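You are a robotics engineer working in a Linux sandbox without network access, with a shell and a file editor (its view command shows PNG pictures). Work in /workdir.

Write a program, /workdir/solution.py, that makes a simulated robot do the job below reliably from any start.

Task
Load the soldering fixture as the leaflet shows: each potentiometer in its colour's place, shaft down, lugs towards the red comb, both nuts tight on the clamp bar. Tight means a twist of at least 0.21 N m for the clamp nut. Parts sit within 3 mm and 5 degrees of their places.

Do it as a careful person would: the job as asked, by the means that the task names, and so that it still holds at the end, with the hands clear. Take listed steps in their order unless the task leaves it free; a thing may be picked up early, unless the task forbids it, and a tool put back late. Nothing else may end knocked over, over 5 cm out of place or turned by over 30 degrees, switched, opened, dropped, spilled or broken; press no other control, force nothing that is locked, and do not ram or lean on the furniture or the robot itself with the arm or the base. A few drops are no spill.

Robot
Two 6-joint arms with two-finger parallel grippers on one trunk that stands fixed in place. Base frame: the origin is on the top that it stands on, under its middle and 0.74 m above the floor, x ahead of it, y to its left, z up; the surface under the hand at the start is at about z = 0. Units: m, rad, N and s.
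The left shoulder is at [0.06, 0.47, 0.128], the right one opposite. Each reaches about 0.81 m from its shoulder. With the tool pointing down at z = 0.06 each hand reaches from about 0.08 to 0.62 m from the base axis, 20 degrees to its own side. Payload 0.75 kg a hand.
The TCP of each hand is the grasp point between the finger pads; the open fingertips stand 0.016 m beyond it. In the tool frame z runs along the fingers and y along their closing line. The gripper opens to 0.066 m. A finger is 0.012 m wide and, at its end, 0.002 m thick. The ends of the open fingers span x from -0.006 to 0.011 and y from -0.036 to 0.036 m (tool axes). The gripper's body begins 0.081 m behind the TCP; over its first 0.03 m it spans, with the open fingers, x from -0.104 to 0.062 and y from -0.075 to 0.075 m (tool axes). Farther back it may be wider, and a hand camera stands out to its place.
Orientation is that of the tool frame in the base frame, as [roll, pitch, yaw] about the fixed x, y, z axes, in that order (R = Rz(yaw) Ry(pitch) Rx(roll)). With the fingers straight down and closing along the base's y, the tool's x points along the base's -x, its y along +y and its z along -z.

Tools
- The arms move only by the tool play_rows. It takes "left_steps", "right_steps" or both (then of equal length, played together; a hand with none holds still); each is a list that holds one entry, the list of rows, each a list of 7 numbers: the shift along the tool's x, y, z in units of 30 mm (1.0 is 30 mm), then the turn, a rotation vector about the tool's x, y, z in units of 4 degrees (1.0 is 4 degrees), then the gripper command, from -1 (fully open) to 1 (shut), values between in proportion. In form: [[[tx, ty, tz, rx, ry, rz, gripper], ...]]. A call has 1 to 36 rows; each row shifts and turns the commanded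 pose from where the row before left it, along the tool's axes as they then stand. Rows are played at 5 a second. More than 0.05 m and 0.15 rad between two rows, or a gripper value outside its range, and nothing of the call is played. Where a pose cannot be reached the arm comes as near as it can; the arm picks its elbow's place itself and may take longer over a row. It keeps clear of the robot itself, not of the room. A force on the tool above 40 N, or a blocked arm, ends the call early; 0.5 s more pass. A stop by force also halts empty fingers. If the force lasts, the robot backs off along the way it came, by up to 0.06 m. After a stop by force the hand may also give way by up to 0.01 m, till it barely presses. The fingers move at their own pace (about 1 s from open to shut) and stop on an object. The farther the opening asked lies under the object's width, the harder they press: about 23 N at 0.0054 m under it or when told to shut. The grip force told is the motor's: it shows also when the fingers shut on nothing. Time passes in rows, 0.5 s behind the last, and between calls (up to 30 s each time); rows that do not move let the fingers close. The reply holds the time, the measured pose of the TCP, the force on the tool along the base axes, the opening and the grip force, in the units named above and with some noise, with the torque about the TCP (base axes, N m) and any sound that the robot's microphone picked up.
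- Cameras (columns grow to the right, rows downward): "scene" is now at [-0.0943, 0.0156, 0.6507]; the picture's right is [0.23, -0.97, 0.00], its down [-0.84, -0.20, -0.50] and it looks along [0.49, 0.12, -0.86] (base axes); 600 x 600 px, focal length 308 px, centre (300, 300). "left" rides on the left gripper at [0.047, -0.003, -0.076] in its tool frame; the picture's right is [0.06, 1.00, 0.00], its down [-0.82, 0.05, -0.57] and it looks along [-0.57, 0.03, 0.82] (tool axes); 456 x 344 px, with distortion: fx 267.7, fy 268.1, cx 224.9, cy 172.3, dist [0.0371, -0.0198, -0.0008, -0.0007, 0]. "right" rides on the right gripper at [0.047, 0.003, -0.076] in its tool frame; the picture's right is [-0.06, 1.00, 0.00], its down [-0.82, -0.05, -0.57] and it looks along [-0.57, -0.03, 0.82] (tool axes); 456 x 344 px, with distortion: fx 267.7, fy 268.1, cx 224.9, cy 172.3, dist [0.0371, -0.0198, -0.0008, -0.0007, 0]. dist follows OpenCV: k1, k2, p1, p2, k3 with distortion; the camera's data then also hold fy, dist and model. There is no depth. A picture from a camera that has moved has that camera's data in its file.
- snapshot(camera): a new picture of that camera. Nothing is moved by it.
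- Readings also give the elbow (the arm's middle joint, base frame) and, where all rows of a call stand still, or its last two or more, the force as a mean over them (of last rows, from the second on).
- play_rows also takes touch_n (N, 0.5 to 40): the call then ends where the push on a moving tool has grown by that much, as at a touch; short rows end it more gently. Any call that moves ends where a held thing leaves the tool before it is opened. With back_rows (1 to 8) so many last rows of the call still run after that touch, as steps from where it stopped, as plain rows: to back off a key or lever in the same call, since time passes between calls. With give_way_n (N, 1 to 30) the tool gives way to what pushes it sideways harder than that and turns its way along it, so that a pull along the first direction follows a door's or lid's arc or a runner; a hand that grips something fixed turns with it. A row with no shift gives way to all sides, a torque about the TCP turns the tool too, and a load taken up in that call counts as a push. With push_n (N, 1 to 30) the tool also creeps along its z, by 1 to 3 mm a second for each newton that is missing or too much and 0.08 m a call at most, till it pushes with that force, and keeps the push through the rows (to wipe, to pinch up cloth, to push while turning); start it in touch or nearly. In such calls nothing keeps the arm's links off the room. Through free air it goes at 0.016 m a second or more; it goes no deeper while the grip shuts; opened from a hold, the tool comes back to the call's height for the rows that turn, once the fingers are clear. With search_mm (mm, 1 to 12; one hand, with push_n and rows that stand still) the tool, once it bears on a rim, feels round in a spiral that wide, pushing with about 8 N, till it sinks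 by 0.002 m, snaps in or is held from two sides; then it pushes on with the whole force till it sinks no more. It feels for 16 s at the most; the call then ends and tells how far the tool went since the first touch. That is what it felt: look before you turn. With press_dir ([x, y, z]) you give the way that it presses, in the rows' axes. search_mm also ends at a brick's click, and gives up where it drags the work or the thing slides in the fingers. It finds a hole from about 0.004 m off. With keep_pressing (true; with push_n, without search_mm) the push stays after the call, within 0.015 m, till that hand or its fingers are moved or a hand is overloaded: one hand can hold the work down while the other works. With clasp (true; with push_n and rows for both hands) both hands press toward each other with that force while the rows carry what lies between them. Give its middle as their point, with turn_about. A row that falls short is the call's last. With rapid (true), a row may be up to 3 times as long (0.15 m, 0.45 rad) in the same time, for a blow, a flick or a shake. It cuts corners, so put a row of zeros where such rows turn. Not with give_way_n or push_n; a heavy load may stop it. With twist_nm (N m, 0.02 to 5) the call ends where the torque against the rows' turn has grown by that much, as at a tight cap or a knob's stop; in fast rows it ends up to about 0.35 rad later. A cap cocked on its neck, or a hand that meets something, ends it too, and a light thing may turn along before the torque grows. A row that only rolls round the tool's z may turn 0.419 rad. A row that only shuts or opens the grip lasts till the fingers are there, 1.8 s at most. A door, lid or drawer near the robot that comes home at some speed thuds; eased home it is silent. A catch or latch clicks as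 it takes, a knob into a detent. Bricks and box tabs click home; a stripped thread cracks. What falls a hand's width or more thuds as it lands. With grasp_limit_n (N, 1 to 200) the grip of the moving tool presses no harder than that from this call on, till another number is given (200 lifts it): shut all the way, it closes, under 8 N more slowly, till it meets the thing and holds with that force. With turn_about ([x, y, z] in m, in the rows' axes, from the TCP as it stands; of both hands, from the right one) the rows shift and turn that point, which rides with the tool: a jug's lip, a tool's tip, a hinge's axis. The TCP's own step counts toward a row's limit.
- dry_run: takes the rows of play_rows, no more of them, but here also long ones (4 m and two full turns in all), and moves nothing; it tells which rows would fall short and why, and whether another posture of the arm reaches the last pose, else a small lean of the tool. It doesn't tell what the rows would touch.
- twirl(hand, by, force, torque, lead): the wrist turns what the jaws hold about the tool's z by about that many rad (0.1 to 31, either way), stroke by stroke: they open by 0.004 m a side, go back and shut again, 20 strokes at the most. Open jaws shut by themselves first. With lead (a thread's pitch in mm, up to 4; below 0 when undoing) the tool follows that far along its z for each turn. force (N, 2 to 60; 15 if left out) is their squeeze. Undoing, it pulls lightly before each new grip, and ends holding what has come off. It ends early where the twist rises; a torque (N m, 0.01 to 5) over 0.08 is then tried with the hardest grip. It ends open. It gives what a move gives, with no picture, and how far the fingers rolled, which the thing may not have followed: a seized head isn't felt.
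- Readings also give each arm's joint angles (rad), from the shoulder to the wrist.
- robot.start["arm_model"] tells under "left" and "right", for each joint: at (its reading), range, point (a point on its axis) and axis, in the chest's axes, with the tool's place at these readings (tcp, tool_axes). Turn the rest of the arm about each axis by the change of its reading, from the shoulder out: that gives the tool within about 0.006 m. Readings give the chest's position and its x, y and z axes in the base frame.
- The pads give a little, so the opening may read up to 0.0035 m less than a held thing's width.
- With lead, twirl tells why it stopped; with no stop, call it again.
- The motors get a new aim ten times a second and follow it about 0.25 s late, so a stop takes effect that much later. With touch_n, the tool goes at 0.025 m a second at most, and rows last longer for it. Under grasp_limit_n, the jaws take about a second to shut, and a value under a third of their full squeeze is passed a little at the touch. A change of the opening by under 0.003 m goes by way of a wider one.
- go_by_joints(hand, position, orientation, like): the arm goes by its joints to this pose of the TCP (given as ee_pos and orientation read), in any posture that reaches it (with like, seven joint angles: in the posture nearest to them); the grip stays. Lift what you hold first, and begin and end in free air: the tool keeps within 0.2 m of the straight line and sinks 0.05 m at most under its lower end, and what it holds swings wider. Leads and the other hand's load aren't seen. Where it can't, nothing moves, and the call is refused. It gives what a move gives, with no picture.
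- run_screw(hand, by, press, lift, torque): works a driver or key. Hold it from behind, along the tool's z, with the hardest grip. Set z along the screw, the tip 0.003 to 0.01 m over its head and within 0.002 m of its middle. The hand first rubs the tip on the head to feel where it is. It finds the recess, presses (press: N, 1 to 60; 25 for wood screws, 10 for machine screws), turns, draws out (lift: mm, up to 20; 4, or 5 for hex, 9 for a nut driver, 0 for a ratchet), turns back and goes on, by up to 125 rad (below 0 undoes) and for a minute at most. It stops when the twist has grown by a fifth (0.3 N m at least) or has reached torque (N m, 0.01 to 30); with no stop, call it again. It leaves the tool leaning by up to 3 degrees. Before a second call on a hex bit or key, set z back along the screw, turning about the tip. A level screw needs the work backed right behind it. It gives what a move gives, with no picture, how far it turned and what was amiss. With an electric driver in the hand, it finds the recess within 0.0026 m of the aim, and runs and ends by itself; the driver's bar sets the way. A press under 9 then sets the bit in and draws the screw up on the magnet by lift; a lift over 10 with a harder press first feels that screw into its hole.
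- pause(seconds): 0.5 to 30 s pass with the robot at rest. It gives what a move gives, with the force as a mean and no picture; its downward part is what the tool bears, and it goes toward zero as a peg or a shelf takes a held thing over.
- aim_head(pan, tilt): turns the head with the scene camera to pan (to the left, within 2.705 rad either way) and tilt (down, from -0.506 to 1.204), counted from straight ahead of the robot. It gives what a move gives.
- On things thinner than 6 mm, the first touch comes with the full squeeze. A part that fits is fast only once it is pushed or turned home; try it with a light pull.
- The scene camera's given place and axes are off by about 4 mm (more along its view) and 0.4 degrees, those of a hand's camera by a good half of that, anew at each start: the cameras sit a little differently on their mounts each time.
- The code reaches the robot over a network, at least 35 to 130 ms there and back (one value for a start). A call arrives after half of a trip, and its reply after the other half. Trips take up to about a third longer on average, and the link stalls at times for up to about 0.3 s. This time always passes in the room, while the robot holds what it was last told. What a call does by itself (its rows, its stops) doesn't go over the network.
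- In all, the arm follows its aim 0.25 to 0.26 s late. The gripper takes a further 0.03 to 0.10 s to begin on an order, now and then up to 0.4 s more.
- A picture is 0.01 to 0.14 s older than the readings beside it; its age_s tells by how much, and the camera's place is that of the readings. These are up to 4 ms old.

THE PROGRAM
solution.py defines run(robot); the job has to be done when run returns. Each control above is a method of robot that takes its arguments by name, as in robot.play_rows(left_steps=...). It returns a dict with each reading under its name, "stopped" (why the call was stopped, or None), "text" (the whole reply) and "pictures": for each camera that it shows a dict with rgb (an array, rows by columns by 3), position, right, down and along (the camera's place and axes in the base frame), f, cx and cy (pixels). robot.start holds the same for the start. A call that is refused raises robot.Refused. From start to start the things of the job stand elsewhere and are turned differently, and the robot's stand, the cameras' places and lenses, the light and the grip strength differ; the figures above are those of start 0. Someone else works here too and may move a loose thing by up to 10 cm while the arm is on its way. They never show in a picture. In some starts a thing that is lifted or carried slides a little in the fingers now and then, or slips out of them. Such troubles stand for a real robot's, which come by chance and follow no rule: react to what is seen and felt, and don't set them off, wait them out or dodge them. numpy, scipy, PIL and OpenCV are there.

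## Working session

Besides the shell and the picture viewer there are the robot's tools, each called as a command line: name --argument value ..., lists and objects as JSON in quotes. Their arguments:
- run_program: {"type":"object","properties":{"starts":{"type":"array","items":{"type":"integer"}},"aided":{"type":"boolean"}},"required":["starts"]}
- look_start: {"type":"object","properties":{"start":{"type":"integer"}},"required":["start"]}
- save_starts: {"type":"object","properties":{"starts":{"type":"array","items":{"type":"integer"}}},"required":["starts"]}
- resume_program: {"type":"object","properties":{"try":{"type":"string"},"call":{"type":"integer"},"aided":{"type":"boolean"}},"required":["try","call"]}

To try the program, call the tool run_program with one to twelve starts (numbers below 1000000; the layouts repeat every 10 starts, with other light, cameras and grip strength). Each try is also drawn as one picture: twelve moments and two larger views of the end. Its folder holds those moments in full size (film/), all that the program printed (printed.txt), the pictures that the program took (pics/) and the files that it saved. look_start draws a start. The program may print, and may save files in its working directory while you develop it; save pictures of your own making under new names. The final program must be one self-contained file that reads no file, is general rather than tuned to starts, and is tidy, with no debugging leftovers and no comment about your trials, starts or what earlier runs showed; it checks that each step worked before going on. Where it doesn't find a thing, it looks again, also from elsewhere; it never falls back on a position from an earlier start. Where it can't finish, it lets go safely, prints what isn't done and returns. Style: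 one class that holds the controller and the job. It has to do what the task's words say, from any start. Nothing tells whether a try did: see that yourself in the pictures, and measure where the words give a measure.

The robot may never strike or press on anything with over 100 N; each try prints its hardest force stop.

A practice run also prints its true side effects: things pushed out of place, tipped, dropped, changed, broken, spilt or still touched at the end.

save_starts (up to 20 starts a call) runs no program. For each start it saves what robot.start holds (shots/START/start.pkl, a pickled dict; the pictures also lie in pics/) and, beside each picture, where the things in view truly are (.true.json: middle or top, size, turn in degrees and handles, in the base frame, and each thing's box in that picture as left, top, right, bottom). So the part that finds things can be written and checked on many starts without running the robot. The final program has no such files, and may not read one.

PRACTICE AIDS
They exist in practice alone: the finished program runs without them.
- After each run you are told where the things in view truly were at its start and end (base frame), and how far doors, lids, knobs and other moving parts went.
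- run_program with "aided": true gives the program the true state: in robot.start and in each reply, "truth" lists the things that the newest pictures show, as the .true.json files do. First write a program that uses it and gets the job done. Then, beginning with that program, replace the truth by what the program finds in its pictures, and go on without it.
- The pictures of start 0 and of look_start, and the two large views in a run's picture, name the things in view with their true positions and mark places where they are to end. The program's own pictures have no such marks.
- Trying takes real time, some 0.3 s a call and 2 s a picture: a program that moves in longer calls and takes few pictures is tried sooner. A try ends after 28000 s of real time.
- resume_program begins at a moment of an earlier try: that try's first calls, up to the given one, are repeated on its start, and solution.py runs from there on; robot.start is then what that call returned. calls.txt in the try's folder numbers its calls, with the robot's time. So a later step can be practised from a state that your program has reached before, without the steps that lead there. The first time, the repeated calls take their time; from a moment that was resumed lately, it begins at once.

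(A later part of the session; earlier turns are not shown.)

```bash
cd /workdir && wc -l src/*.py && cat src/00_head.py src/10_shapes.py
```

```text
   118 src/00_head.py
   216 src/10_shapes.py
   463 src/20_class.py
   263 src/25_find.py
   148 src/30_motion.py
   121 src/35_plan.py
   106 src/40_look.py
   449 src/50_handle.py
   215 src/60_job.py
  2099 total
"""Load the soldering fixture: nest bar, comb, eight potentiometers, clamp bar and two nuts.

The arms' readings are too coarse for these fits, so one Kalman state holds the arms' calibration,
the cameras' mounts and the pose of every part, and each picture refines it by matching the parts'
outlines. The joints are driven against their friction to the angles that this state asks for.
"""
from collections import Counter, defaultdict
from contextlib import suppress
from functools import lru_cache
from itertools import islice, product, takewhile
from types import SimpleNamespace

import cv2
import numpy as np
from scipy.sparse.csgraph import dijkstra
from scipy.spatial import ConvexHull
from scipy.spatial.transform import Rotation

MM = 0.001
DEG = np.pi / 180
SIDE = {"left": 1, "right": -1}
UPPER_ARM, ELBOW_OFFSET, FOREARM, WRIST_TO_TCP = 0.3, 0.05955, 0.3, 0.1997
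FULL_OPENING = 0.066
GAMMA = 1.6  # an edge lies true in about linear light, where the cameras blur it
LIFTING_REACH, LOWERING_REACH = 0.51, 0.56  # from the shoulder, with the heavy nest bar

# Fixture frame, in mm: origin on the table midway between the studs, x along the bars, -y to the comb.
PLATE_TOP, STUD_X, STUD_TOP = 12, 142, 67
PIN_X, PIN_Y, PIN_TOP = 124, -65.4, 24
NEST_TOP, SHAFT, POT_TOP, CLAMP_TOP = 22, 20, 32, 14
BODY = np.array([0, 0, 26 * MM])  # the middle of a potentiometer's body, from the end of its shaft
PLACES_X = (np.arange(8) - 3.5) * 31
PLACE_COLOURS = ("green", "green", "blue", "green", "blue", "blue", "green", "blue")
BENCH_X, BENCH_Y = (-460, 450), (-400, 290)
COLOURS = ("green", "blue")
BARS = ("nest", "comb", "clamp")
ENDS = (-1, 1)
WIDTH = {"nest": 28, "comb": 14, "clamp": 14, "nut": 29.4, "green": 16, "blue": 16}
HEIGHT = {"nest": NEST_TOP, "comb": 28, "clamp": CLAMP_TOP}
KNURL, PITCH = 0.6 * MM, 1 * MM


def frame(position=(0, 0, 0), turn=(0, 0, 0)):
    pose = np.eye(4)
    pose[:3, :3] = cv2.Rodrigues(np.asarray(turn, float))[0]
    pose[:3, 3] = position
    return pose


def shift(x=0.0, y=0.0, z=0.0):
    return frame((x, y, z))


def spin(x=0.0, y=0.0, z=0.0):
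    return frame(turn=(x, y, z))


def inverse(pose):
    back = np.eye(4)
    back[:3, :3] = pose[:3, :3].T
    back[:3, 3] = -pose[:3, 3] @ pose[:3, :3]
    return back


def apply(pose, points):
    return np.asarray(points) @ pose[:3, :3].T + pose[:3, 3]


def turn_of(pose):
    return Rotation.from_matrix(pose[:3, :3]).as_rotvec()


def yaw_of(pose):
    return np.arctan2(pose[1, 0] - pose[0, 1], pose[0, 0] + pose[1, 1])


def lean_of(pose):
    """How far a tool pose is from pointing straight down."""
    return np.arccos(np.clip(-pose[2, 2], -1, 1))


def twist_of(pose):
    return np.r_[pose[:3, 3], turn_of(pose)]


def in_units(spread):
    """Three lengths in mm and three angles in degrees, in m and rad."""
    return np.multiply(spread, [MM] * 3 + [DEG] * 3)


def ramp(rows):
    """Shares of a move, row by row, with a gentle start and end."""
    count = np.arange(int(np.ceil(rows)) + (2 if rows > 1 else 0) or 1)
    steps = np.minimum(np.minimum(count, count[::-1]) + 1, 3)
    return np.cumsum(steps) / steps.sum()


def wrap(angle):
    return (angle + np.pi) % (2 * np.pi) - np.pi


def unit(vectors):
    return vectors / np.maximum(np.linalg.norm(vectors, axis=-1, keepdims=True), 1e-12)


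def adjoint(pose):
    """Maps a small shift and turn in the pose's own axes to a twist about the outer origin."""
    matrix = np.zeros((6, 6))
    matrix[:3, :3] = matrix[3:, 3:] = pose[:3, :3]
    matrix[:3, 3:] = np.cross(pose[:3, 3], pose[:3, :3].T).T
    return matrix


def tool_down(position, heading, lean=0.0):
    """Tool pose with the camera looking towards `heading` and the fingers leaning that way."""
    return frame(position, (0, 0, heading)) @ spin(y=np.pi - lean)


def box(x, y, z, bevel=0.0):
    """Corner points of a box given by its three spans, its edges rounded by `bevel`."""
    corners = np.array([(a, b, c) for a in x for b in y for c in z], float)
    if not bevel:
        return corners
    outward = np.sign(corners - corners.mean(axis=0))
    arcs = unit(np.array([(a, b, c) for a in (0, 1) for b in (0, 1) for c in (0, 1)][1:], float))
    return (corners[:, None] + bevel * outward[:, None] * (arcs - 1)).reshape(-1, 3)


def cylinder(x, y, z, diameter):
    angles = np.arange(24) * np.pi / 12
    return np.array([(x + diameter / 2 * np.cos(a), y + diameter / 2 * np.sin(a), h) for a in angles for h in z])


def disc(x, y, z, diameter):
    return cylinder(x, y, (z - 0.01, z + 0.01), diameter)


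def bulk(boxes, spacing=4):
    """A body for clearance checks: its boxes (given as low and high corner in mm) and points along their edges."""
    boxes = np.array(boxes, float)
    cloud = [np.roll((value, a, b), axis) for low, high in boxes for axis in range(3)
             for value in np.linspace(low[axis], high[axis], int((high - low)[axis] / spacing) + 2)
             for a in (low[axis - 2], high[axis - 2]) for b in (low[axis - 1], high[axis - 1])]
    return SimpleNamespace(boxes=boxes * MM, cloud=np.unique(cloud, axis=0) * MM)


def shape(solids, marks=(), unseen=(), above=-np.inf, spacing=4):
    """A part's bulk with samples of its edges. Solids and marks are (points in mm, tone) and convex."""
    samples, tones, owners = [], [], []
    for index, (points, tone) in enumerate([*solids, *marks]):
        hull = ConvexHull(points)
        normals = hull.equations[:, :3]
        for face, (corners, neighbours) in enumerate(zip(hull.simplices, hull.neighbors)):
            for opposite, other in enumerate(neighbours):
                a, b = points[np.delete(corners, opposite)] * MM
                if other > face and normals[face] @ normals[other] < 0.9999 and max(a[2], b[2]) > above:
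                    count = int(np.ceil(np.linalg.norm(b - a) / MM))
                    samples += [(a + (b - a) * (k + 0.5) / count, (b - a) / count, normals[face], normals[other])
                                for k in range(count)]
                    tones += [tone] * count
                    owners += [index if index < len(solids) else -1] * count
    model = bulk([(p.min(axis=0), p.max(axis=0)) for p in [points for points, _ in solids] + list(unseen)], spacing)
    model.at, model.along, model.face_a, model.face_b = np.array(samples).transpose(1, 0, 2)
    model.tone, model.owner, model.rank = np.array(tones), np.array(owners), np.arange(len(tones)) * 0.618034 % 1
    return model


def section(bar, quarter):
    """The width and height of a bar that has been rolled by so many quarter turns."""
    return np.roll([WIDTH[bar], HEIGHT[bar]], quarter) * MM


def rolled(bar, quarter):
    """A bar's pose when it lies on the table at the origin, rolled by so many quarter turns."""
    return shift(z=section(bar, quarter)[1] / 2) @ spin(x=quarter * np.pi / 2) @ shift(z=-HEIGHT[bar] * MM / 2)


def quarter_of(up):
    """By how many quarter turns a bar is rolled, from the way up in its own axes."""
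    return round(np.arctan2(up[1], up[2]) / (np.pi / 2)) % 4


def part_shapes():
    def holes(places, z, diameter):
        return [(disc(x, 0, z, diameter), "dark") for x in places]

    studs, pins, nest = (-STUD_X, STUD_X), (-PIN_X, PIN_X), box((-153, 153), (-14, 14), (0, NEST_TOP))
    nest_marks = holes(PLACES_X[:-1], NEST_TOP, 7.2) + holes(studs, NEST_TOP, 6.4) + [
        (box((x - 1.5, x + 1.5), (-13.5, -9.5), (NEST_TOP, 25)), "dark") for x in np.add.outer(PLACES_X, (-8.8, 8.8)).flat]
    shapes = {
        "plate": shape([(box((-160, 160), (-87.5, 36.5), (0, PLATE_TOP)), "dark")],
                       unseen=[cylinder(s * STUD_X, 0, (PLATE_TOP, STUD_TOP), 6) for s in ENDS]
                       + [cylinder(s * PIN_X, PIN_Y, (PLATE_TOP, PIN_TOP), 6) for s in ENDS]
                       + [box((-182, 182), (-37.5, -13.5), (0, 6))]),
        "nest": shape([], nest_marks, unseen=[nest]),
        "comb": shape([(box((-133, 133), (-7, 7), (0, 22)), "red")]
                      + [(box((x - 12.5, x + 12.5), (-7, 7), (20, 28), 1), "red") for x in PLACES_X[1:] - 15.5],
                      holes(pins, 22, 6.6) + holes(pins, 0, 6.6), spacing=6),
        "clamp": shape([(box((-153, 153), (-7, 7), (0, CLAMP_TOP)), "orange")],
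                       holes(studs, CLAMP_TOP, 6.7) + holes(studs, 0, 6.7)),
        "nut": shape([(cylinder(0, 0, (3.5, 15), 29.4), "dark")], [(disc(0, 0, 15, 6.4), "dark")],
                     unseen=[cylinder(0, 0, (0, 3.5), 16)]),
        "rack": shape([(box((-52, 52), (-100, 100), (0, 24)), "wood")]),
        "leaflet": shape([(box((-213, 213), (0, 3), (0, 302)), "pale")], spacing=12),
    }
    for quarter in range(4):
        width, height = section("nest", quarter)
        face = apply(inverse(rolled("nest", quarter)), box((-0.153, 0.153), (-width / 2, width / 2), (height - 1e-5, height))) / MM
        shapes["nest", quarter] = shape([], nest_marks + holes(PLACES_X, 0, 7.2) + holes(studs, 0, 6.4) + [(face, "bright")], [nest])
    for colour in COLOURS:
        shapes[colour] = shape([(box((-8, 8), (-8, 8), (SHAFT, POT_TOP), 1.5), colour)],
                               [(disc(0, 0, POT_TOP, 10), "not " + colour)],
                               unseen=[cylinder(0, 0, (0, SHAFT), 6), box((-6.5, 6.5), (-20, -8), (20, 21.5))])
    for s in ENDS:
        corners = [(2.6 + x * (5.2 + 0.2 * up), s * y, 16 - up)
                   for x in ENDS for up in (0, 36) for y in (0.04 * up, 0.5 + 0.44 * up)]
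        shapes[f"finger{s}"] = shape([(np.array(corners), "dark")], above=0)
    return shapes


@lru_cache
def gripper_bulk(opening):
    """The fingers, rails, camera, bracket and wrist in the tool frame, for an opening in mm."""
    steps = (0, 4, 9, 14, 21, 30, 41, 54, 70, 97)
    fingers = [np.sort([(-2.8 - 0.2 * up, s * opening / 2, 16 - up),
                        (8 + 0.2 * up, s * (opening / 2 + min(1.5 + 0.43 * up, 34)), 16 - start)], axis=0)
               for s in ENDS for start, up in zip(steps, steps[1:])]
    return bulk(fingers + [((-32, -75, -108), (32, 75, -79)), ((25, -28, -115), (65, 28, -62)),
                           ((-106, -32, -170), (0, 32, -79)), ((-45, -45, -240), (45, 45, -105))], 400)


@lru_cache
def grasps(kind):
    """Ways to hold a part: the tool's pose in the part's frame, the point pinched, the width there, and a cost."""
    leans = (0, 10, -10, 20, -20, 30, -30, 40, -40)
    ways, holds = product((0, 180), leans), [(11 if kind == "clamp" else 13, 9, 0)]
    if kind == "nut":
        ways, holds = product(range(0, 360, 30), leans), [(12, 9, 0)]
    if kind in COLOURS:
        ways = [*product(range(0, 360, 90), (*range(-170, 190, 10), -45, 45)), *product(range(45, 360, 90), leans)]
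        holds = [(27.5, 11.5, 0), (28, 14, 1), (24, 14, 1.2)]
    found = []
    for (heading, lean), (height, depth, cost) in product(ways, holds):
        over_lugs, cornerwise = kind in COLOURS and heading % 180 != 90, kind in COLOURS and heading % 90 > 0
        height += 2.5 * over_lugs * np.sin(lean * DEG) ** 2
        pinch = tool_down((0, 0, height * MM), heading * DEG, lean * DEG)
        pose = pinch @ shift(0 if kind == "nut" else -2.6 * MM, 0, -depth * MM)
        if over_lugs:
            if apply(pose, box((-2.8, 8), (0, 0), (-20, 16)) * MM)[:, 2].min() < 22.5 * MM:
                continue
            cost += 0.7 + 4 * cornerwise
        found.append(SimpleNamespace(pose=pose, pinch=pinch, cornerwise=cornerwise, cost=cost))
    return found


def pot_rests():
    """The turns in which a potentiometer stays on a level surface; in the last it barely does."""
    return [spin(y=s * np.pi / 2) for s in ENDS] + [spin(x=tilt * DEG) for tilt in (0, 50, -90, 180, 130)]


def pot_surface():
    """Points on a potentiometer with their normals, areas and looks: body, disc, lug board, shaft or lug."""
    grid = np.arange(-7, 8, 2)
    patches = []
    for s, a, b in product(ENDS, grid, grid):
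        patches.append(((a, b, 26 + 6 * s), (0, 0, s), 4, 0 if np.hypot(a, b) > 4 + s else 2 - s))
        if abs(b) < 6:
            patches += [((8 * s, a, 26 + b), (s, 0, 0), 4, 0), ((a, 8 * s, 26 + b), (0, s, 0), 4, 0)]
    for s, x, y in product(ENDS, (-5, -2.5, 0, 2.5, 5), (-9.1, -10.7, -12.5, -14.5, -16.3, -19.5)):
        on_board = y > -13 and (x % 5 or y != -10.7)
        if on_board or x % 5 == 0:
            patches.append(((x, y, 20.7 + 0.7 * s), (0, 0, s), 5, 2 if on_board else 4))
    patches += [((x, -13, 20.7), (0, -1, 0), 7, 2) for x in (-5, -2.5, 0, 2.5, 5)]
    for angle, z in product(np.arange(8) * np.pi / 4, range(1, SHAFT, 2)):
        patches.append(((3 * np.cos(angle), 3 * np.sin(angle), z), (np.cos(angle), np.sin(angle), 0), 4.7, 3))
    points, normals, areas, looks = map(np.array, zip(*patches))
    return SimpleNamespace(points=points * MM - BODY, normals=normals, areas=areas * MM ** 2, looks=looks)


def tone_of(rgb, tone):
    """A value that is about one higher on a surface of this tone than beside it."""
    red, green, blue = rgb[..., 0], rgb[..., 1], rgb[..., 2]
    if tone.startswith("not "):
        return -tone_of(rgb, tone[4:])
    if tone == "blue":
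        return 2 * (blue - red) / (blue + red + 20)
    if tone == "green":
        return 3.5 * (2 * green - red - blue) / (2 * green + red + blue + 40)
    if tone == "red":
        return 2 * (red - green) / (red + green + 20)
    if tone == "orange":
        return 1.8 * (red - blue) / (red + blue + 20)
    if tone == "wood":
        return 3 * (red - blue) / (red + blue + 20)
    if tone in ("pale", "bright"):
        return np.log(red + 8) * (1 if tone == "pale" else 3)
    return -1.6 * np.log((red + green + blue) / 3 + 8)


def crossings(starts, ends, boxes):
    """Where each line, counted from 0 at its start to 1 at its end, enters each box."""
    step = (ends - starts)[:, None]
    step = np.where(np.abs(step) < 1e-9, 1e-9, step)
    low, high = (boxes[:, 0] - starts) / step, (boxes[:, 1] - starts) / step
    enter, leave = np.minimum(low, high).max(axis=2), np.maximum(low, high).min(axis=2)
    return np.where((enter < leave) & (leave > 0), enter, np.inf)


def least_distance(points, boxes):
    """Between points and boxes that are given along matching axes; below zero inside."""
    outside = np.maximum(boxes[..., 0, :] - points, points - boxes[..., 1, :])
    deepest = outside.max(axis=-1)
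    return np.where(deepest > 0, np.linalg.norm(np.maximum(outside, 0), axis=-1), deepest)


def merged(bodies):
    """Many (pose, bulk) as one cloud and one list of boxes, for `distance`."""
    return SimpleNamespace(cloud=np.vstack([apply(pose, body.cloud) for pose, body in bodies]),
                           to_local=np.array([inverse(pose)[:3] for pose, body in bodies for _ in body.boxes]),
                           boxes=np.vstack([body.boxes for _, body in bodies]))


def distance(pose, body, others, limit=0.03):
    """The gap between a bulk at a pose and merged bodies, up to a limit."""
    low, high = body.boxes[:, 0].min(axis=0), body.boxes[:, 1].max(axis=0)
    points = apply(inverse(pose), others.cloud)
    points = points[np.all((points > low - limit) & (points < high + limit), axis=1)]
    centre = others.to_local @ pose @ np.r_[(low + high) / 2, 1]
    near = least_distance(centre, others.boxes) < np.linalg.norm(high - low) / 2 + limit
    relative = others.to_local[near] @ pose
    own = body.cloud @ relative[:, :, :3].transpose(0, 2, 1) + relative[:, None, :, 3]
    return min(least_distance(points[:, None], body.boxes).min(initial=limit),
               least_distance(own, others.boxes[near, None]).min(initial=limit))
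```

```bash
cd /workdir && cat src/20_class.py src/25_find.py
```

```text
class FixtureLoader:
    """The controller of both arms and the job."""

    MATCH = 0.55  # the share of an outline that must fit
    TOUCH = 6  # N of upward force that friction alone does not give
    STROKE, EASING = 5.0, 1.5  # rad on a nut: one stroke, and the way back from tight that frees the clamp bar
    TORQUE = 0.42  # N m at the wrist, with its friction and a reserve, on a tight nut
    ARM_SPREAD = np.r_[np.array([0.7, 0.7, 1.0, 3, 3, 3]) * DEG, [7 * MM] * 3, [0.4 * DEG] * 3]
    PLAY_SPREAD = np.r_[[0.6 * MM] * 3, [0.15 * DEG] * 3]
    MOUNT_SPREAD = np.r_[[2.5 * MM] * 3, [0.25 * DEG] * 3]
    SCENE_SPREAD = np.r_[4 * MM, 4 * MM, 7 * MM, [0.45 * DEG] * 3]

    UPPER_ARM_BULK = bulk([((-15, -60, -30), (30, 60, 310)), ((0, -55, 270), (95, 55, 330))], 400)
    FOREARM_BULK = bulk([((-35, -45, -20), (35, 45, 330))], 60)
    TRUNK_BULK = bulk([((-55, -55, 0), (55, 55, 25)), ((-55, -36, 0), (36, 36, 115)),
                       ((-105, -30, 90), (-10, 30, 270)), ((-170, -30, 270), (-70, 30, 480))], 30)
    BASE_BULK = bulk([((-105, -48, 0), (105, 48, 20)), ((-48, -105, 0), (48, 105, 20)), ((-80, -80, 0), (80, 80, 20)),
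                      ((-195, -60, 0), (72, 60, 80)), ((-50, -75, 0), (50, 75, 150))], 15)
    UNKNOWN_POT_BULK = bulk([((-17, -17, 0), (17, 17, 34))])
    LEAFLET_BULK = bulk([((-218, 0, 0), (218, 120, 307))], 12)
    WALLS_BULK = bulk([((-900, -900, 0), (-460, 900, 900)), ((-900, 375, 0), (900, 900, 900))], 2000)
    CLUTTER_BULK = bulk([((-460, 215, 0), (-335, 375, 50)), ((-345, 300, 0), (-225, 375, 50)), ((240, 305, 0), (350, 375, 50)),
                         ((335, 215, 0), (580, 375, 50)), ((450, -130, 0), (900, 140, 14)), ((461, -120, 0), (900, 130, 45)),
                         ((580, 195, 0), (900, 375, 70)), ((580, 230, 0), (900, 375, 270))], 15)

    # Points in the tool frame, and how far the robot itself keeps each from the foot of its arm.
    KEEP_OFF = np.array([(0, 38, -31, 150), (0, -38, -31, 150), (64, 24, -78, 118), (64, -24, -78, 118), (-86, 0, -137, 166)]) * MM

    RISING_LAG = np.array([-2.5, 0, -3.5, -2, -3, -1.5]) * 1e-3
    FALLING_LAG = np.array([2.5, 4, 10.5, 3, 5.5, 3]) * 1e-3
    POSTURES = np.array([(-2.2, 2.2), (-1.2, 1.12), (0.55, 2.95), (-2.0, 2.0), (0.3, 2.08), (-2.92, 2.92)])

    def __init__(self, robot):
        self.robot = robot
        self.shapes = part_shapes()
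        self.random = np.random.default_rng(0)
        self.state, self.covariance, self.slots = np.zeros(0), np.zeros((0, 0)), {}
        self.things, self.count = {}, 0
        self.surface = pot_surface()
        self.arms = {hand: self.new_arm(hand) for hand in SIDE}
        self.set_slot("scene", self.SCENE_SPREAD)
        self.todo, self.uncalibrated = self.steps(), ["right", "left"]
        self.tried, self.setbacks, self.goal = [], [], np.eye(4)

    # ------------------------------------------------------------------ kinematics

    def new_arm(self, hand):
        start = self.robot.start
        model = start["arm_model"][hand]
        signs = np.array([-SIDE[hand], 1, 1, -SIDE[hand], 1, -SIDE[hand]])
        joints = [0, 1, 3, 4, 5, 6]
        self.set_slot(hand, self.ARM_SPREAD)
        self.set_slot(hand + " play", self.PLAY_SPREAD)
        self.set_slot(hand + " mount", self.MOUNT_SPREAD)
        q = signs * np.array(start[hand + "_joint angles"])[joints]
        return SimpleNamespace(
            shoulder=np.add(model["point"][1], start["chest position"]), signs=signs, joints=joints,
            q=q, seen_q=q, aim=q, aim_known=False, rising=np.ones(6, bool), learnt=np.zeros(6),
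            grip=-1.0, opening=start[hand + "_opening"], push=0.0, twist=0.0,
            mount=inverse(self.read_pose(start, hand)) @ self.picture_pose(start["pictures"][hand]))

    @staticmethod
    def read_pose(reply, hand):
        return frame(reply[hand + "_ee_pos"], Rotation.from_euler("xyz", reply[hand + "_orientation"]).as_rotvec())

    def links(self, hand, q):
        """Frames at the base, shoulder, elbow, forearm, wrist and TCP for these joint angles."""
        base = frame(self.arms[hand].shoulder, (0, 0, q[0]))
        shoulder = base @ spin(y=q[1])
        elbow = shoulder @ frame((ELBOW_OFFSET, 0, UPPER_ARM), (0, q[2], 0))
        forearm = elbow @ spin(z=q[3])
        wrist = forearm @ frame((0, 0, FOREARM), (0, q[4], 0))
        return base, shoulder, elbow, forearm, wrist, wrist @ frame((0, 0, WRIST_TO_TCP), (0, 0, q[5]))

    def joint_twists(self, hand, q):
        links = self.links(hand, q)
        axes = np.array([link[:3, axis] for link, axis in zip(links, (2, 1, 1, 2, 1, 2))])
        return np.vstack([np.cross([link[:3, 3] for link in links], axes).T, axes.T])

    def solve(self, hand, pose):
        """Joint angles (elbow up, wrist unflipped) that read as this pose, or None out of reach."""
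        x, y, z = apply(pose, (0, 0, -WRIST_TO_TCP)) - self.arms[hand].shoulder
        upper, bend = np.hypot(UPPER_ARM, ELBOW_OFFSET), np.arctan2(ELBOW_OFFSET, UPPER_ARM)
        cosine = (x * x + y * y + z * z - upper ** 2 - FOREARM ** 2) / (2 * upper * FOREARM)
        if abs(cosine) > 1:
            return None
        fold = np.arccos(cosine)
        base = np.arctan2(y, x)
        shoulder = np.arctan2(np.hypot(x, y), z) - np.arctan2(FOREARM * np.sin(fold), upper + FOREARM * cosine) - bend
        wrist = inverse(spin(z=base) @ spin(y=shoulder + fold + bend)) @ pose
        return np.array([base, shoulder, fold + bend, np.arctan2(wrist[1, 2], wrist[0, 2]),
                         np.arccos(np.clip(wrist[2, 2], -1, 1)), np.arctan2(wrist[2, 1], -wrist[2, 0])])

    def footing(self, hand):
        """How the arm stands off the frame that the pictures are measured in."""
        return frame(self.value(hand)[6:9], self.value(hand)[9:])

    def tool(self, hand, q=None):
        """Where the tool truly is at these readings, as far as is known."""
        error, play = self.value(hand), self.value(hand + " play")
        read = self.links(hand, (self.arms[hand].q if q is None else q) + error[:6])[-1]
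        return self.footing(hand) @ read @ frame(play[:3], play[3:])

    def joints_for(self, hand, pose):
        """The readings at which the tool truly has this pose, or None."""
        error, play = self.value(hand), self.value(hand + " play")
        q = self.solve(hand, inverse(self.footing(hand)) @ pose @ inverse(frame(play[:3], play[3:])))
        return None if q is None else q - error[:6]

    # ------------------------------------------------------------------ what is known

    def value(self, name):
        return self.state[self.slots[name]]

    def set_slot(self, name, spread):
        """Gives the state a fresh, independent block of unknowns."""
        if name not in self.slots:
            self.slots[name] = slice(len(self.state), len(self.state) + len(spread))
            self.state = np.pad(self.state, (0, len(spread)))
            self.covariance = np.pad(self.covariance, (0, len(spread)))
        self.state[self.slots[name]] = 0
        self.covariance[self.slots[name]] = self.covariance[:, self.slots[name]] = 0
        self.loosen(name, spread)

    def loosen(self, name, spread, about=None):
        """Adds uncertainty; for a thing it may be given in the axes of a frame that rides on it."""
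        root = np.diag(spread) if about is None else adjoint(about) * spread
        self.covariance[self.slots[name], self.slots[name]] += root @ root.T

    def put(self, name, kind, pose, spread, hand=None):
        """Notes a thing at a pose, in the room or in a hand's tool frame; spread is in mm and degrees."""
        self.things[name] = SimpleNamespace(kind=kind, anchor=pose, hand=hand, examined=bool(hand) or kind not in COLOURS, seated=False)
        self.set_slot(name, in_units(spread))

    def forget(self, name):
        gone = self.slots.pop(name)
        keep = np.delete(np.arange(len(self.state)), gone)
        self.state, self.covariance = self.state[keep], self.covariance[np.ix_(keep, keep)]
        self.slots = {key: slot if slot.start < gone.start else slice(slot.start - 6, slot.stop - 6)
                      for key, slot in self.slots.items()}
        del self.things[name]

    def belief(self):
        """A copy of all that is known, to come back to."""
        return self.state.copy(), self.covariance.copy(), dict(self.things)

    def come_back(self, belief):
        self.state, self.covariance, self.things = (part.copy() for part in belief)

    def named(self, *kinds):
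        return [name for name, thing in self.things.items() if thing.kind in kinds]

    def unexamined(self):
        """The potentiometers and bars of which only the place is known, but not how they lie."""
        return [name for name in self.named(*COLOURS, *BARS) if not self.things[name].examined]

    def local_pose(self, name):
        return self.things[name].anchor @ frame(self.value(name)[:3], self.value(name)[3:])

    def pose(self, name):
        hand = self.things[name].hand
        return self.tool(hand) @ self.local_pose(name) if hand else self.local_pose(name)

    def tool_twists(self, hand):
        """How each unknown moves the tool."""
        twists = np.zeros((6, len(self.state)))
        twists[:, self.slots[hand]] = np.hstack([self.joint_twists(hand, self.arms[hand].q + self.value(hand)[:6]),
                                                 np.eye(6)])
        twists[:, self.slots[hand + " play"]] = adjoint(self.tool(hand))
        return twists

    def thing_twists(self, name):
        hand = self.things[name].hand
        twists = self.tool_twists(hand) if hand else np.zeros((6, len(self.state)))
        twists[:, self.slots[name]] = adjoint(self.pose(name))
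        return twists

    # ------------------------------------------------------------------ cameras

    @staticmethod
    def picture_pose(picture):
        axes = np.column_stack([picture["right"], picture["down"], picture["along"]])
        return frame(picture["position"], Rotation.from_matrix(axes).as_rotvec())

    def make_view(self, camera, picture):
        rgb = cv2.GaussianBlur(picture["rgb"].astype(np.float32), (0, 0), 0.5)
        sample = rgb[::4, ::4].reshape(-1, 3)
        grey = np.median(sample[(sample.min(axis=1) > 0.65 * sample.max(axis=1)) & (sample[:, 1] >= np.median(sample))], axis=0)
        view = SimpleNamespace(
            camera=camera, slot="scene" if camera == "scene" else None,
            rgb=rgb * (140 / grey), noise=0.6 if camera == "scene" else 0.3,
            bias=(0.6, 0.6, 0.6) if camera == "scene" else (0.12, 0.12, 0.25),
            given=self.picture_pose(picture), focal=np.array([picture["f"], picture.get("fy", picture["f"])]),
            centre=np.array([picture["cx"], picture["cy"]]), lens=np.array(picture.get("dist", np.zeros(5)), float))
        for hand, arm in self.arms.items():
            kept = np.exp(-np.abs(arm.q - arm.seen_q) @ [2, 2, 2, 1, 1, 1])
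            slot = self.slots[hand + " play"]
            self.state[slot] *= kept
            self.covariance[slot] *= kept
            self.covariance[:, slot] *= kept
            self.loosen(hand + " play", self.PLAY_SPREAD * np.sqrt(1 - kept ** 2))
            arm.seen_q = arm.q
        return view

    def keep(self, view):
        """Lets a hand's picture stay in use after the arm has moved on."""
        view.given, view.slot = self.eye(view), "kept"
        self.set_slot("kept", in_units([1.2, 1.2, 1.2, 0.25, 0.25, 0.25]))

    def eye(self, view):
        """The camera's true pose."""
        if view.slot:
            return view.given @ frame(self.value(view.slot)[:3], self.value(view.slot)[3:])
        return self.tool(view.camera) @ self.mount(view.camera)

    def mount(self, hand):
        error = self.value(hand + " mount")
        return self.arms[hand].mount @ frame(error[:3], error[3:])

    def eye_twists(self, view):
        twists = np.zeros((6, len(self.state))) if view.slot else self.tool_twists(view.camera)
        twists[:, self.slots[view.slot or view.camera + " mount"]] = adjoint(self.eye(view))
        return twists

    @staticmethod
    def pixels(view, points):
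        """Pixels of points in the camera's frame."""
        flat = np.clip(points[..., :2] / np.maximum(points[..., 2:], 1e-4), -1.5, 1.5)
        x, y = flat[..., 0], flat[..., 1]
        k1, k2, p1, p2, _ = view.lens
        r2 = x * x + y * y
        radial = 1 + k1 * r2 + k2 * r2 * r2
        bent = np.stack([x * radial + 2 * p1 * x * y + p2 * (r2 + 2 * x * x),
                         y * radial + 2 * p2 * x * y + p1 * (r2 + 2 * y * y)], axis=-1)
        return bent * view.focal + view.centre

    def on_level(self, view, pixels, height):
        """Where the rays through these pixels meet a level plane."""
        flat = cv2.undistortPoints(((np.reshape(pixels, (-1, 1, 2)) - view.centre) / view.focal), np.eye(3), view.lens)
        eye = self.eye(view)
        rays = np.pad(flat[:, 0], ((0, 0), (0, 1)), constant_values=1) @ eye[:3, :3].T
        return eye[:3, 3] + rays * ((height - eye[2, 3]) / np.minimum(rays[:, 2:], -1e-3))

    def free_pixels(self, view, margin=3):
        """The part of a picture that the camera's own fingers leave free."""
        free = np.ones(view.rgb.shape[:2], np.uint8)
        if view.camera in SIDE:
            to_camera = inverse(self.mount(view.camera))
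            for s in (-1, 1):
                corners = np.array([(16.5, 20, -28), (8, 0, 16), (-2.8, 0, 16), (-15, 2, -40)]) * MM
                corners[:, 1] = s * (corners[:, 1] + self.arms[view.camera].opening / 2)
                outer, near, far, inner = self.pixels(view, apply(to_camera, corners))
                knuckle = near + (outer - near) * 46 / max(outer[1] - near[1], 1)
                outline = [near, far, far + 4 * (inner - far), (228 + s * 500, 700), knuckle + (s * 500, -15), knuckle]
                cv2.fillPoly(free, [np.int32(outline)], 0)
        return cv2.erode(free, np.ones((2 * margin + 1,) * 2, np.uint8), borderValue=0)

    def arm_bodies(self, hand, q=None, opening=None):
        """(pose, bulk) of an arm's upper arm, forearm and gripper."""
        q = self.arms[hand].q if q is None else q
        _, shoulder, elbow, *_ = self.footing(hand) @ self.links(hand, q + self.value(hand)[:6])
        opening = self.arms[hand].opening if opening is None else opening
        return [(shoulder, self.UPPER_ARM_BULK), (elbow, self.FOREARM_BULK),
                (self.tool(hand, q), gripper_bulk(round(opening / MM)))]

    def bodies(self, skip):
        """(pose, bulk) of all that is known but the arms and things named in `skip`."""
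        vague = set(self.unexamined()) - set(BARS)
        found = [(self.pose(name), self.UNKNOWN_POT_BULK if name in vague else self.shapes[thing.kind])
                 for name, thing in self.things.items() if name not in skip]
        found += [(np.eye(4), self.TRUNK_BULK)] + [(self.footing(side) @ shift(*arm.shoulder[:2]), self.BASE_BULK)
                                                   for side, arm in self.arms.items()]
< truncated lines 273-503 >
...  field = 4 * np.log((light + 8.0) / (cv2.morphologyEx(light, cv2.MORPH_OPEN, np.ones((19, 19))) + 8.0)) - 0.2
        return np.column_stack([x.ravel(), y.ravel(), weights.ravel()]), np.clip(field, 0, 1)

    def best_pattern(self, view, kind, height, skip):
        """The score and level pose at which a block's pattern fits best at this height; "blank" is the nest bar's side."""
        rgb, shown, cells = self.plan_view(view, height, [*skip, *self.named("nut", *COLOURS)])
        spots, field = self.pattern(kind, rgb, np.median(rgb[shown], axis=0))
        field, best = np.float32(np.where(shown, field, 0 if kind == "nest" else 0.25)), (-np.inf, None)
        for yaw in {"plate": np.arange(-130, -50, 2), "nest": np.arange(0, 360, 1.5)}.get(kind, np.arange(-90, 90, 2.5)) * DEG:
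            kernel = np.zeros((221, 221), np.float32)
            column, row = (apply(spin(z=yaw), spots * (0.5, 0.5, 0))[:, :2] + 110).round().astype(int).T
            np.add.at(kernel, (row, column), spots[:, 2])
            scores = cv2.filter2D(field, -1, kernel, borderType=cv2.BORDER_CONSTANT)
            _, score, _, (column, row) = cv2.minMaxLoc(scores)
            if score > best[0]:
                best = (score, frame(cells[row, column], (0, 0, yaw)))
        return best

    def find_block(self, view, kind, former=0.0):
        """Looks for the plate, the rack or a bar anywhere on the table and notes it if its outline fits there,
        and no worse than it did at its former place."""
        height, before = self.shapes[kind].boxes[0, 1, 2] * (1 if kind == "nest" else 0.8), self.belief()
        score, pose = self.best_pattern(view, kind, height, [kind])
        self.put(kind, kind, shift(z=-height) @ pose, [4, 4, 0.05, 0.05, 0.05, 1.2])
        if score < 0.25 or self.fit([view], [kind], [kind]).get(kind, 0) < max(self.MATCH, former - 0.03):
            if former < self.MATCH:
                self.forget(kind)
            else:
                self.come_back(before)
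        return kind in self.things

    def find_leaflet(self, view):
        """The leaflet leans behind the plate; its outline tells just where."""
        self.put("leaflet", "leaflet", self.pose("plate") @ frame((0, 0.175, 0), (-30 * DEG, 0, 0)), [14, 14, 2, 0.5, 0.3, 2])
        before = self.belief()
        seen = self.fit([view], ["leaflet"], ["leaflet"]).get("leaflet", 0) >= self.MATCH
        pose = self.pose("leaflet") @ shift(y=0 if seen else -0.015)
        self.come_back(before)
        self.put("leaflet", "leaflet", pose, [0] * 6)

    def new_name(self, kind):
        self.count += 1
        return f"{kind} {self.count}"

    def colour_spots(self, view, colour):
        """Pixels of the patches of this colour that have a potentiometer's size and lie on the bench."""
        strength, eye, clear = tone_of(view.rgb, colour), self.eye(view), self.free_pixels(view)
        mask = cv2.morphologyEx(np.uint8(strength > 0.26), cv2.MORPH_CLOSE, np.ones((2, 2)))
        _, labels, stats, centres = cv2.connectedComponentsWithStats(mask)
        points = self.on_level(view, centres, 0.02)
        depth = apply(inverse(eye), points)[:, 2]
        sizes = stats[:, 4] / (0.016 * view.focal[0] / depth) ** 2
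        for label in np.flatnonzero(sizes[1:] > 8) + 1:
            cv2.fillConvexPoly(clear, cv2.convexHull(cv2.findNonZero(np.uint8(labels == label))), 0)
        likely = (0.25 < sizes) & (sizes < 4.5) & (stats[:, 4] >= 5) & self.on_bench(points) & ((view.camera == "scene") | (depth < 0.45))
        likely &= ~self.hidden(eye[:3, 3], points, {view.camera, *self.things} - {"leaflet"})
        return [centres[k] for k in np.flatnonzero(likely) if strength[labels == k].max() > 0.38 and clear[labels == k].mean() > 0.8]

    def pot_pixel(self, view, name):
        """Where a potentiometer's body should show, and its size there."""
        point = apply(inverse(self.eye(view)) @ self.pose(name), BODY)
        return self.pixels(view, point), 0.016 * view.focal[0] / max(point[2], 0.02)

    def offsets(self, view, name, spots):
        """How far from a potentiometer's body the rays through these pixels pass."""
        origin = self.eye(view)[:3, 3]
        rays = unit(self.on_level(view, spots, 0) - origin) if spots else np.zeros((0, 3))
        return np.linalg.norm(np.cross(rays, apply(self.pose(name), BODY) - origin), axis=1)

    def spot_pots(self, view):
        """Notes the potentiometers that are new in this picture and forgets the loose ones that have gone."""
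        for colour in COLOURS:
            spots, vague = self.colour_spots(view, colour), self.unexamined()
            claimed = np.zeros(len(spots), bool)
            for name in set(self.named(*COLOURS)) - set(self.named(colour)):
                claimed |= self.offsets(view, name, spots) < 0.01
            for name in sorted(self.named(colour), key=lambda name: (name in vague) + self.offsets(view, name, spots).min(initial=1)):
                offsets = self.offsets(view, name, spots)
                if name in vague and np.any(offsets + claimed < 0.038):
                    self.note_pot(name, colour, view, spots[np.argmin(offsets + claimed)])
                elif (name in vague and np.any(offsets < 0.022)) or self.has_gone(view, name):
                    self.forget(name)
                    continue
                claimed |= self.offsets(view, name, spots) < 0.022
            while not claimed.all():
                self.note_pot(name := self.new_name(colour), colour, view, spots[claimed.argmin()])
                claimed |= self.offsets(view, name, spots) < 0.022

    def note_pot(self, name, colour, view, pixel):
        """Notes a potentiometer of which only the place in a picture is known."""
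        self.put(name, colour, shift(*self.on_level(view, pixel, 0.02)[0, :2]), [6, 6, 6, 1, 1, 1])

    def has_gone(self, view, name):
        """Whether a loose potentiometer's place is in plain sight and shows nothing of its colour."""
        thing, (pixel, size) = self.things[name], self.pot_pixel(view, name)
        inside = np.all((pixel > 1.5 * size) & (pixel < np.subtract(view.rgb.shape[1::-1], 1.5 * size)))
        if thing.hand or thing.seated or size < 5 or not inside:
            return False
        free = cv2.getRectSubPix(np.float32(self.uncovered(view, [name, "plate"])), (int(1.5 * size) + 1,) * 2, tuple(pixel))
        return free.min() > 0.5 and tone_of(cv2.getRectSubPix(view.rgb, (int(size),) * 2, tuple(pixel)), thing.kind).max() < 0.3

    def spot_nuts(self, view):
        """Notes the dark discs of a nut's size that are new in this picture."""
        rgb, shown, cells = self.plan_view(view, 0.011, self.named(*COLOURS))
        light = np.where(shown, rgb.max(axis=2), np.median(rgb[shown]))
        radius = np.hypot(*np.meshgrid(*[np.arange(-26, 27, 2)] * 2))
        inner, ring = radius < 12.5, np.abs(radius - 22) < 3.5
        score = cv2.filter2D(np.log(light + 8), -1, ring / ring.sum() - inner / inner.sum(), borderType=cv2.BORDER_REPLICATE)
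        score = np.pad(score[13:-13, 13:-13], 13)
        while score.max() > 0.35:
            row, column = np.unravel_index(score.argmax(), score.shape)
            cv2.circle(score, (int(column), int(row)), 12, 0, -1)
            patch = light[row - 13:row + 14, column - 13:column + 14]
            if np.percentile(patch[inner], 88) < 0.68 * np.percentile(patch[ring], 30) and self.on_bench(cells[row, column]):
                name = self.new_name("nut")
                self.put(name, "nut", shift(*cells[row, column, :2]), [3, 3, 0.05, 0.05, 0.05, 0.05])
                if self.fit([view], [name], [name]).get(name, 0) < self.MATCH:
                    self.forget(name)

    def pot_evidence(self, view, name):
        """For each pixel, how much it speaks for body, disc, lug board, shaft and lug."""
        rgb, size = view.rgb, self.pot_pixel(view, name)[1]
        coloured = np.clip(8 * (tone_of(rgb, self.things[name].kind) - 0.33), -2, 2)
        light = np.log(rgb.mean(axis=2) + 8)
        around = np.log(cv2.medianBlur(np.uint8(rgb.mean(axis=2).clip(0, 255)), 2 * int(size) + 1) + 8.0)
        brown = np.minimum.reduce([8 * tone_of(rgb, "wood") - 1.1, 20 * tone_of(rgb, "red"), (140 - rgb[..., 1]) / 15])
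        tinted = np.ptp(rgb, axis=2) > 0.22 * rgb.max(axis=2)
        shaft = np.clip(8 * cv2.GaussianBlur(np.abs(light - around), (0, 0), size / 25) - 0.5, -0.5, 0.5)
        lug = np.clip(14 * (light - cv2.GaussianBlur(light, (0, 0), size / 9)) - 0.4, -0.8, 1.5)
        disc = np.clip(3 * (light - np.log(70)), -1.5, 0.6) - np.maximum(coloured, 0)
        board = np.clip(brown, -1.5, 2) * self.uncovered(view, ["plate", "nest", *self.named(*COLOURS)])
        fields = np.stack([coloured, disc, board, np.where(tinted, -0.5, shaft), np.where(coloured > 0, -1, lug)])
        return np.pad(fields * self.free_pixels(view), ((0, 0), (1, 1), (1, 1)))

    def pot_scores(self, view, evidence, poses):
        """The evidence that a potentiometer's visible surface gathers at each of these poses."""
        eye, surface = self.eye(view), self.surface
        turns, centres = poses[:, :3, :3], poses[:, :3] @ np.r_[BODY, 1]
        origin = np.einsum("hji,hj->hi", turns, eye[:3, 3] - centres)
        sight = origin[:, None] - surface.points
        facing = np.maximum(np.einsum("hpi,pi->hp", unit(sight), surface.normals), 0)
        half = np.array([7.7, 7.7, 5.7]) * MM
        low, high = (-half - surface.points) / (sight + 1e-9), (half - surface.points) / (sight + 1e-9)
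        enter, leave = np.minimum(low, high).max(axis=2), np.maximum(low, high).min(axis=2)
        points = (surface.points @ turns.transpose(0, 2, 1) + centres[:, None] - eye[:3, 3]) @ eye[:3, :3]
        column, row = np.clip(self.pixels(view, points).round() + 1, 0, np.subtract(evidence.shape[:0:-1], 1)).astype(int).T
        weights = facing * ((enter > leave) | (leave < 0)) * surface.areas / points[..., 2] ** 2
        return np.sum(weights * evidence[surface.looks, row.T, column.T], axis=1) * view.focal[0] ** 2

    def pot_judge(self, views, name):
        """A function that tells how well each of some poses of a potentiometer explains these pictures."""
        seen = [(view, self.pot_evidence(view, name), self.pot_pixel(view, name)[1]) for view in views]
        return lambda poses: sum(self.pot_scores(view, evidence, poses) / size ** 2 for view, evidence, size in seen)

    def best_twin(self, name, judge):
        """The best of the poses that give a potentiometer's body its present outline, and by how much it is better."""
        twins = np.array([self.pose(name) @ shift(*BODY) @ spin(y=flip * np.pi) @ spin(z=quarter * np.pi / 2) @ shift(*-BODY)
                          for flip in range(2) for quarter in range(4)])
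        scores = judge(twins) + [min(self.lowest(self.things[name].kind, twin) / 0.005 + 0.8, 0) for twin in twins]
        return twins[scores.argmax()], scores.max() - scores[0]

    def lowest(self, kind, pose):
        return apply(pose, self.shapes[kind].cloud)[:, 2].min()

    def pot_guesses(self, view, name, pixel, judge):
        """Poses for a potentiometer whose body shows at a pixel, one from each way to rest, the best first."""
        colour, ray = self.things[name].kind, unit(self.on_level(view, pixel, 0)[0] - self.eye(view)[:3, 3])
        found = []
        for rest in pot_rests():
            height = -self.lowest(colour, rest @ shift(*-BODY))
            poses = np.array([frame(self.on_level(view, pixel, height + up * MM)[0], (0, 0, yaw * DEG)) @ rest
                              for up in (0, 12, 24, 34) for yaw in range(0, 360, 10)])
            for width in (1, 0.8, 0.6, 0.45, 0.3):
                poses = np.repeat(poses[np.argsort(-judge(poses @ shift(*-BODY)))[:8]], 12, axis=0)
                noise = self.random.normal(size=(len(poses), 7)) * width * (np.arange(len(poses)) % 12 > 0)[:, None]
                poses[:, :3, :3] = Rotation.from_rotvec(noise[:, :3] * 7 * DEG).as_matrix() @ poses[:, :3, :3]
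                poses[:, :3, 3] += noise[:, 3:6] * 0.8 * MM + noise[:, 6:] * ray * 4 * MM
            scores = judge(poses := poses @ shift(*-BODY))
            found.append((scores.max(), poses[scores.argmax()]))
        return [pose for _, pose in sorted(found, key=lambda pair: -pair[0])]

    def fit_pot(self, views, name, guess, spread):
        """Fits a potentiometer's outline from a guess whose spread is given about its body, in the room's axes."""
        self.put(name, self.things[name].kind, guess, [0] * 6)
        self.loosen(name, in_units(spread), inverse(guess) @ shift(*apply(guess, BODY)))
        return self.fit(views, [name], [name]).get(name, 0)

    def identify(self, views, name):
        """Finds how a potentiometer stands or lies, from close pictures. True if a pose fits them."""
        view, colour = views[-1], self.things[name].kind
        offsets = self.offsets(view, name, spots := self.colour_spots(view, colour))
        if offsets.min(initial=1) > 0.026:
            return False
        judge, free = self.pot_judge(views, name), [2.5, 2.5, 2.5, 6, 6, 6]
        before, options = self.belief(), []
        for guess in self.pot_guesses(view, name, spots[offsets.argmin()], judge)[:3]:
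            match = self.fit_pot(views, name, guess, free)
            twin, _ = self.best_twin(name, judge)
            options.append((judge(twin[None])[0] + match, twin))
            self.come_back(before)
        match = self.fit_pot(views, name, max(options, key=lambda option: option[0])[1], free)
        if self.bring_to_rest(views, name, match) < self.MATCH:
            return False
        self.things[name].examined = True
        self.spot_pots(view)
        return True

    def bring_to_rest(self, views, name, match):
        """Fits a potentiometer anew as resting on the table, squarely if it may be, unless that matches clearly worse
        or something else bears it."""
        kind, pose, before = self.things[name].kind, self.pose(name), self.belief()
        others = merged(self.bodies([*SIDE, *self.named(*COLOURS)]))
        centre, up = apply(pose, BODY), max(np.vstack([pose[:3, :3].T, -pose[:3, :3].T]), key=lambda axis: axis[2])
        square = shift(*centre) @ frame(turn=unit(np.cross(up, (0, 0, 1))) * np.arccos(min(up[2], 1))) @ shift(*-centre) @ pose
        for rest, tilt, most, allowance in ((square, 0.3, 20, 0.18), (pose, 2, 90, 0.08)):
            gap = self.lowest(kind, rest)
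            borne = distance(shift(z=-gap) @ rest, self.shapes[kind], others) < -0.3 * MM
            if up[2] > np.cos(most * DEG) and gap < (1.5 if borne else 4) * MM:
                resting = self.fit_pot(views, name, shift(z=-gap) @ rest, [1.5, 1.5, 0.3, tilt, tilt, 2])
                if resting > max(match - allowance, min(match, self.MATCH)):
                    return resting
                self.come_back(before)
        return match
```

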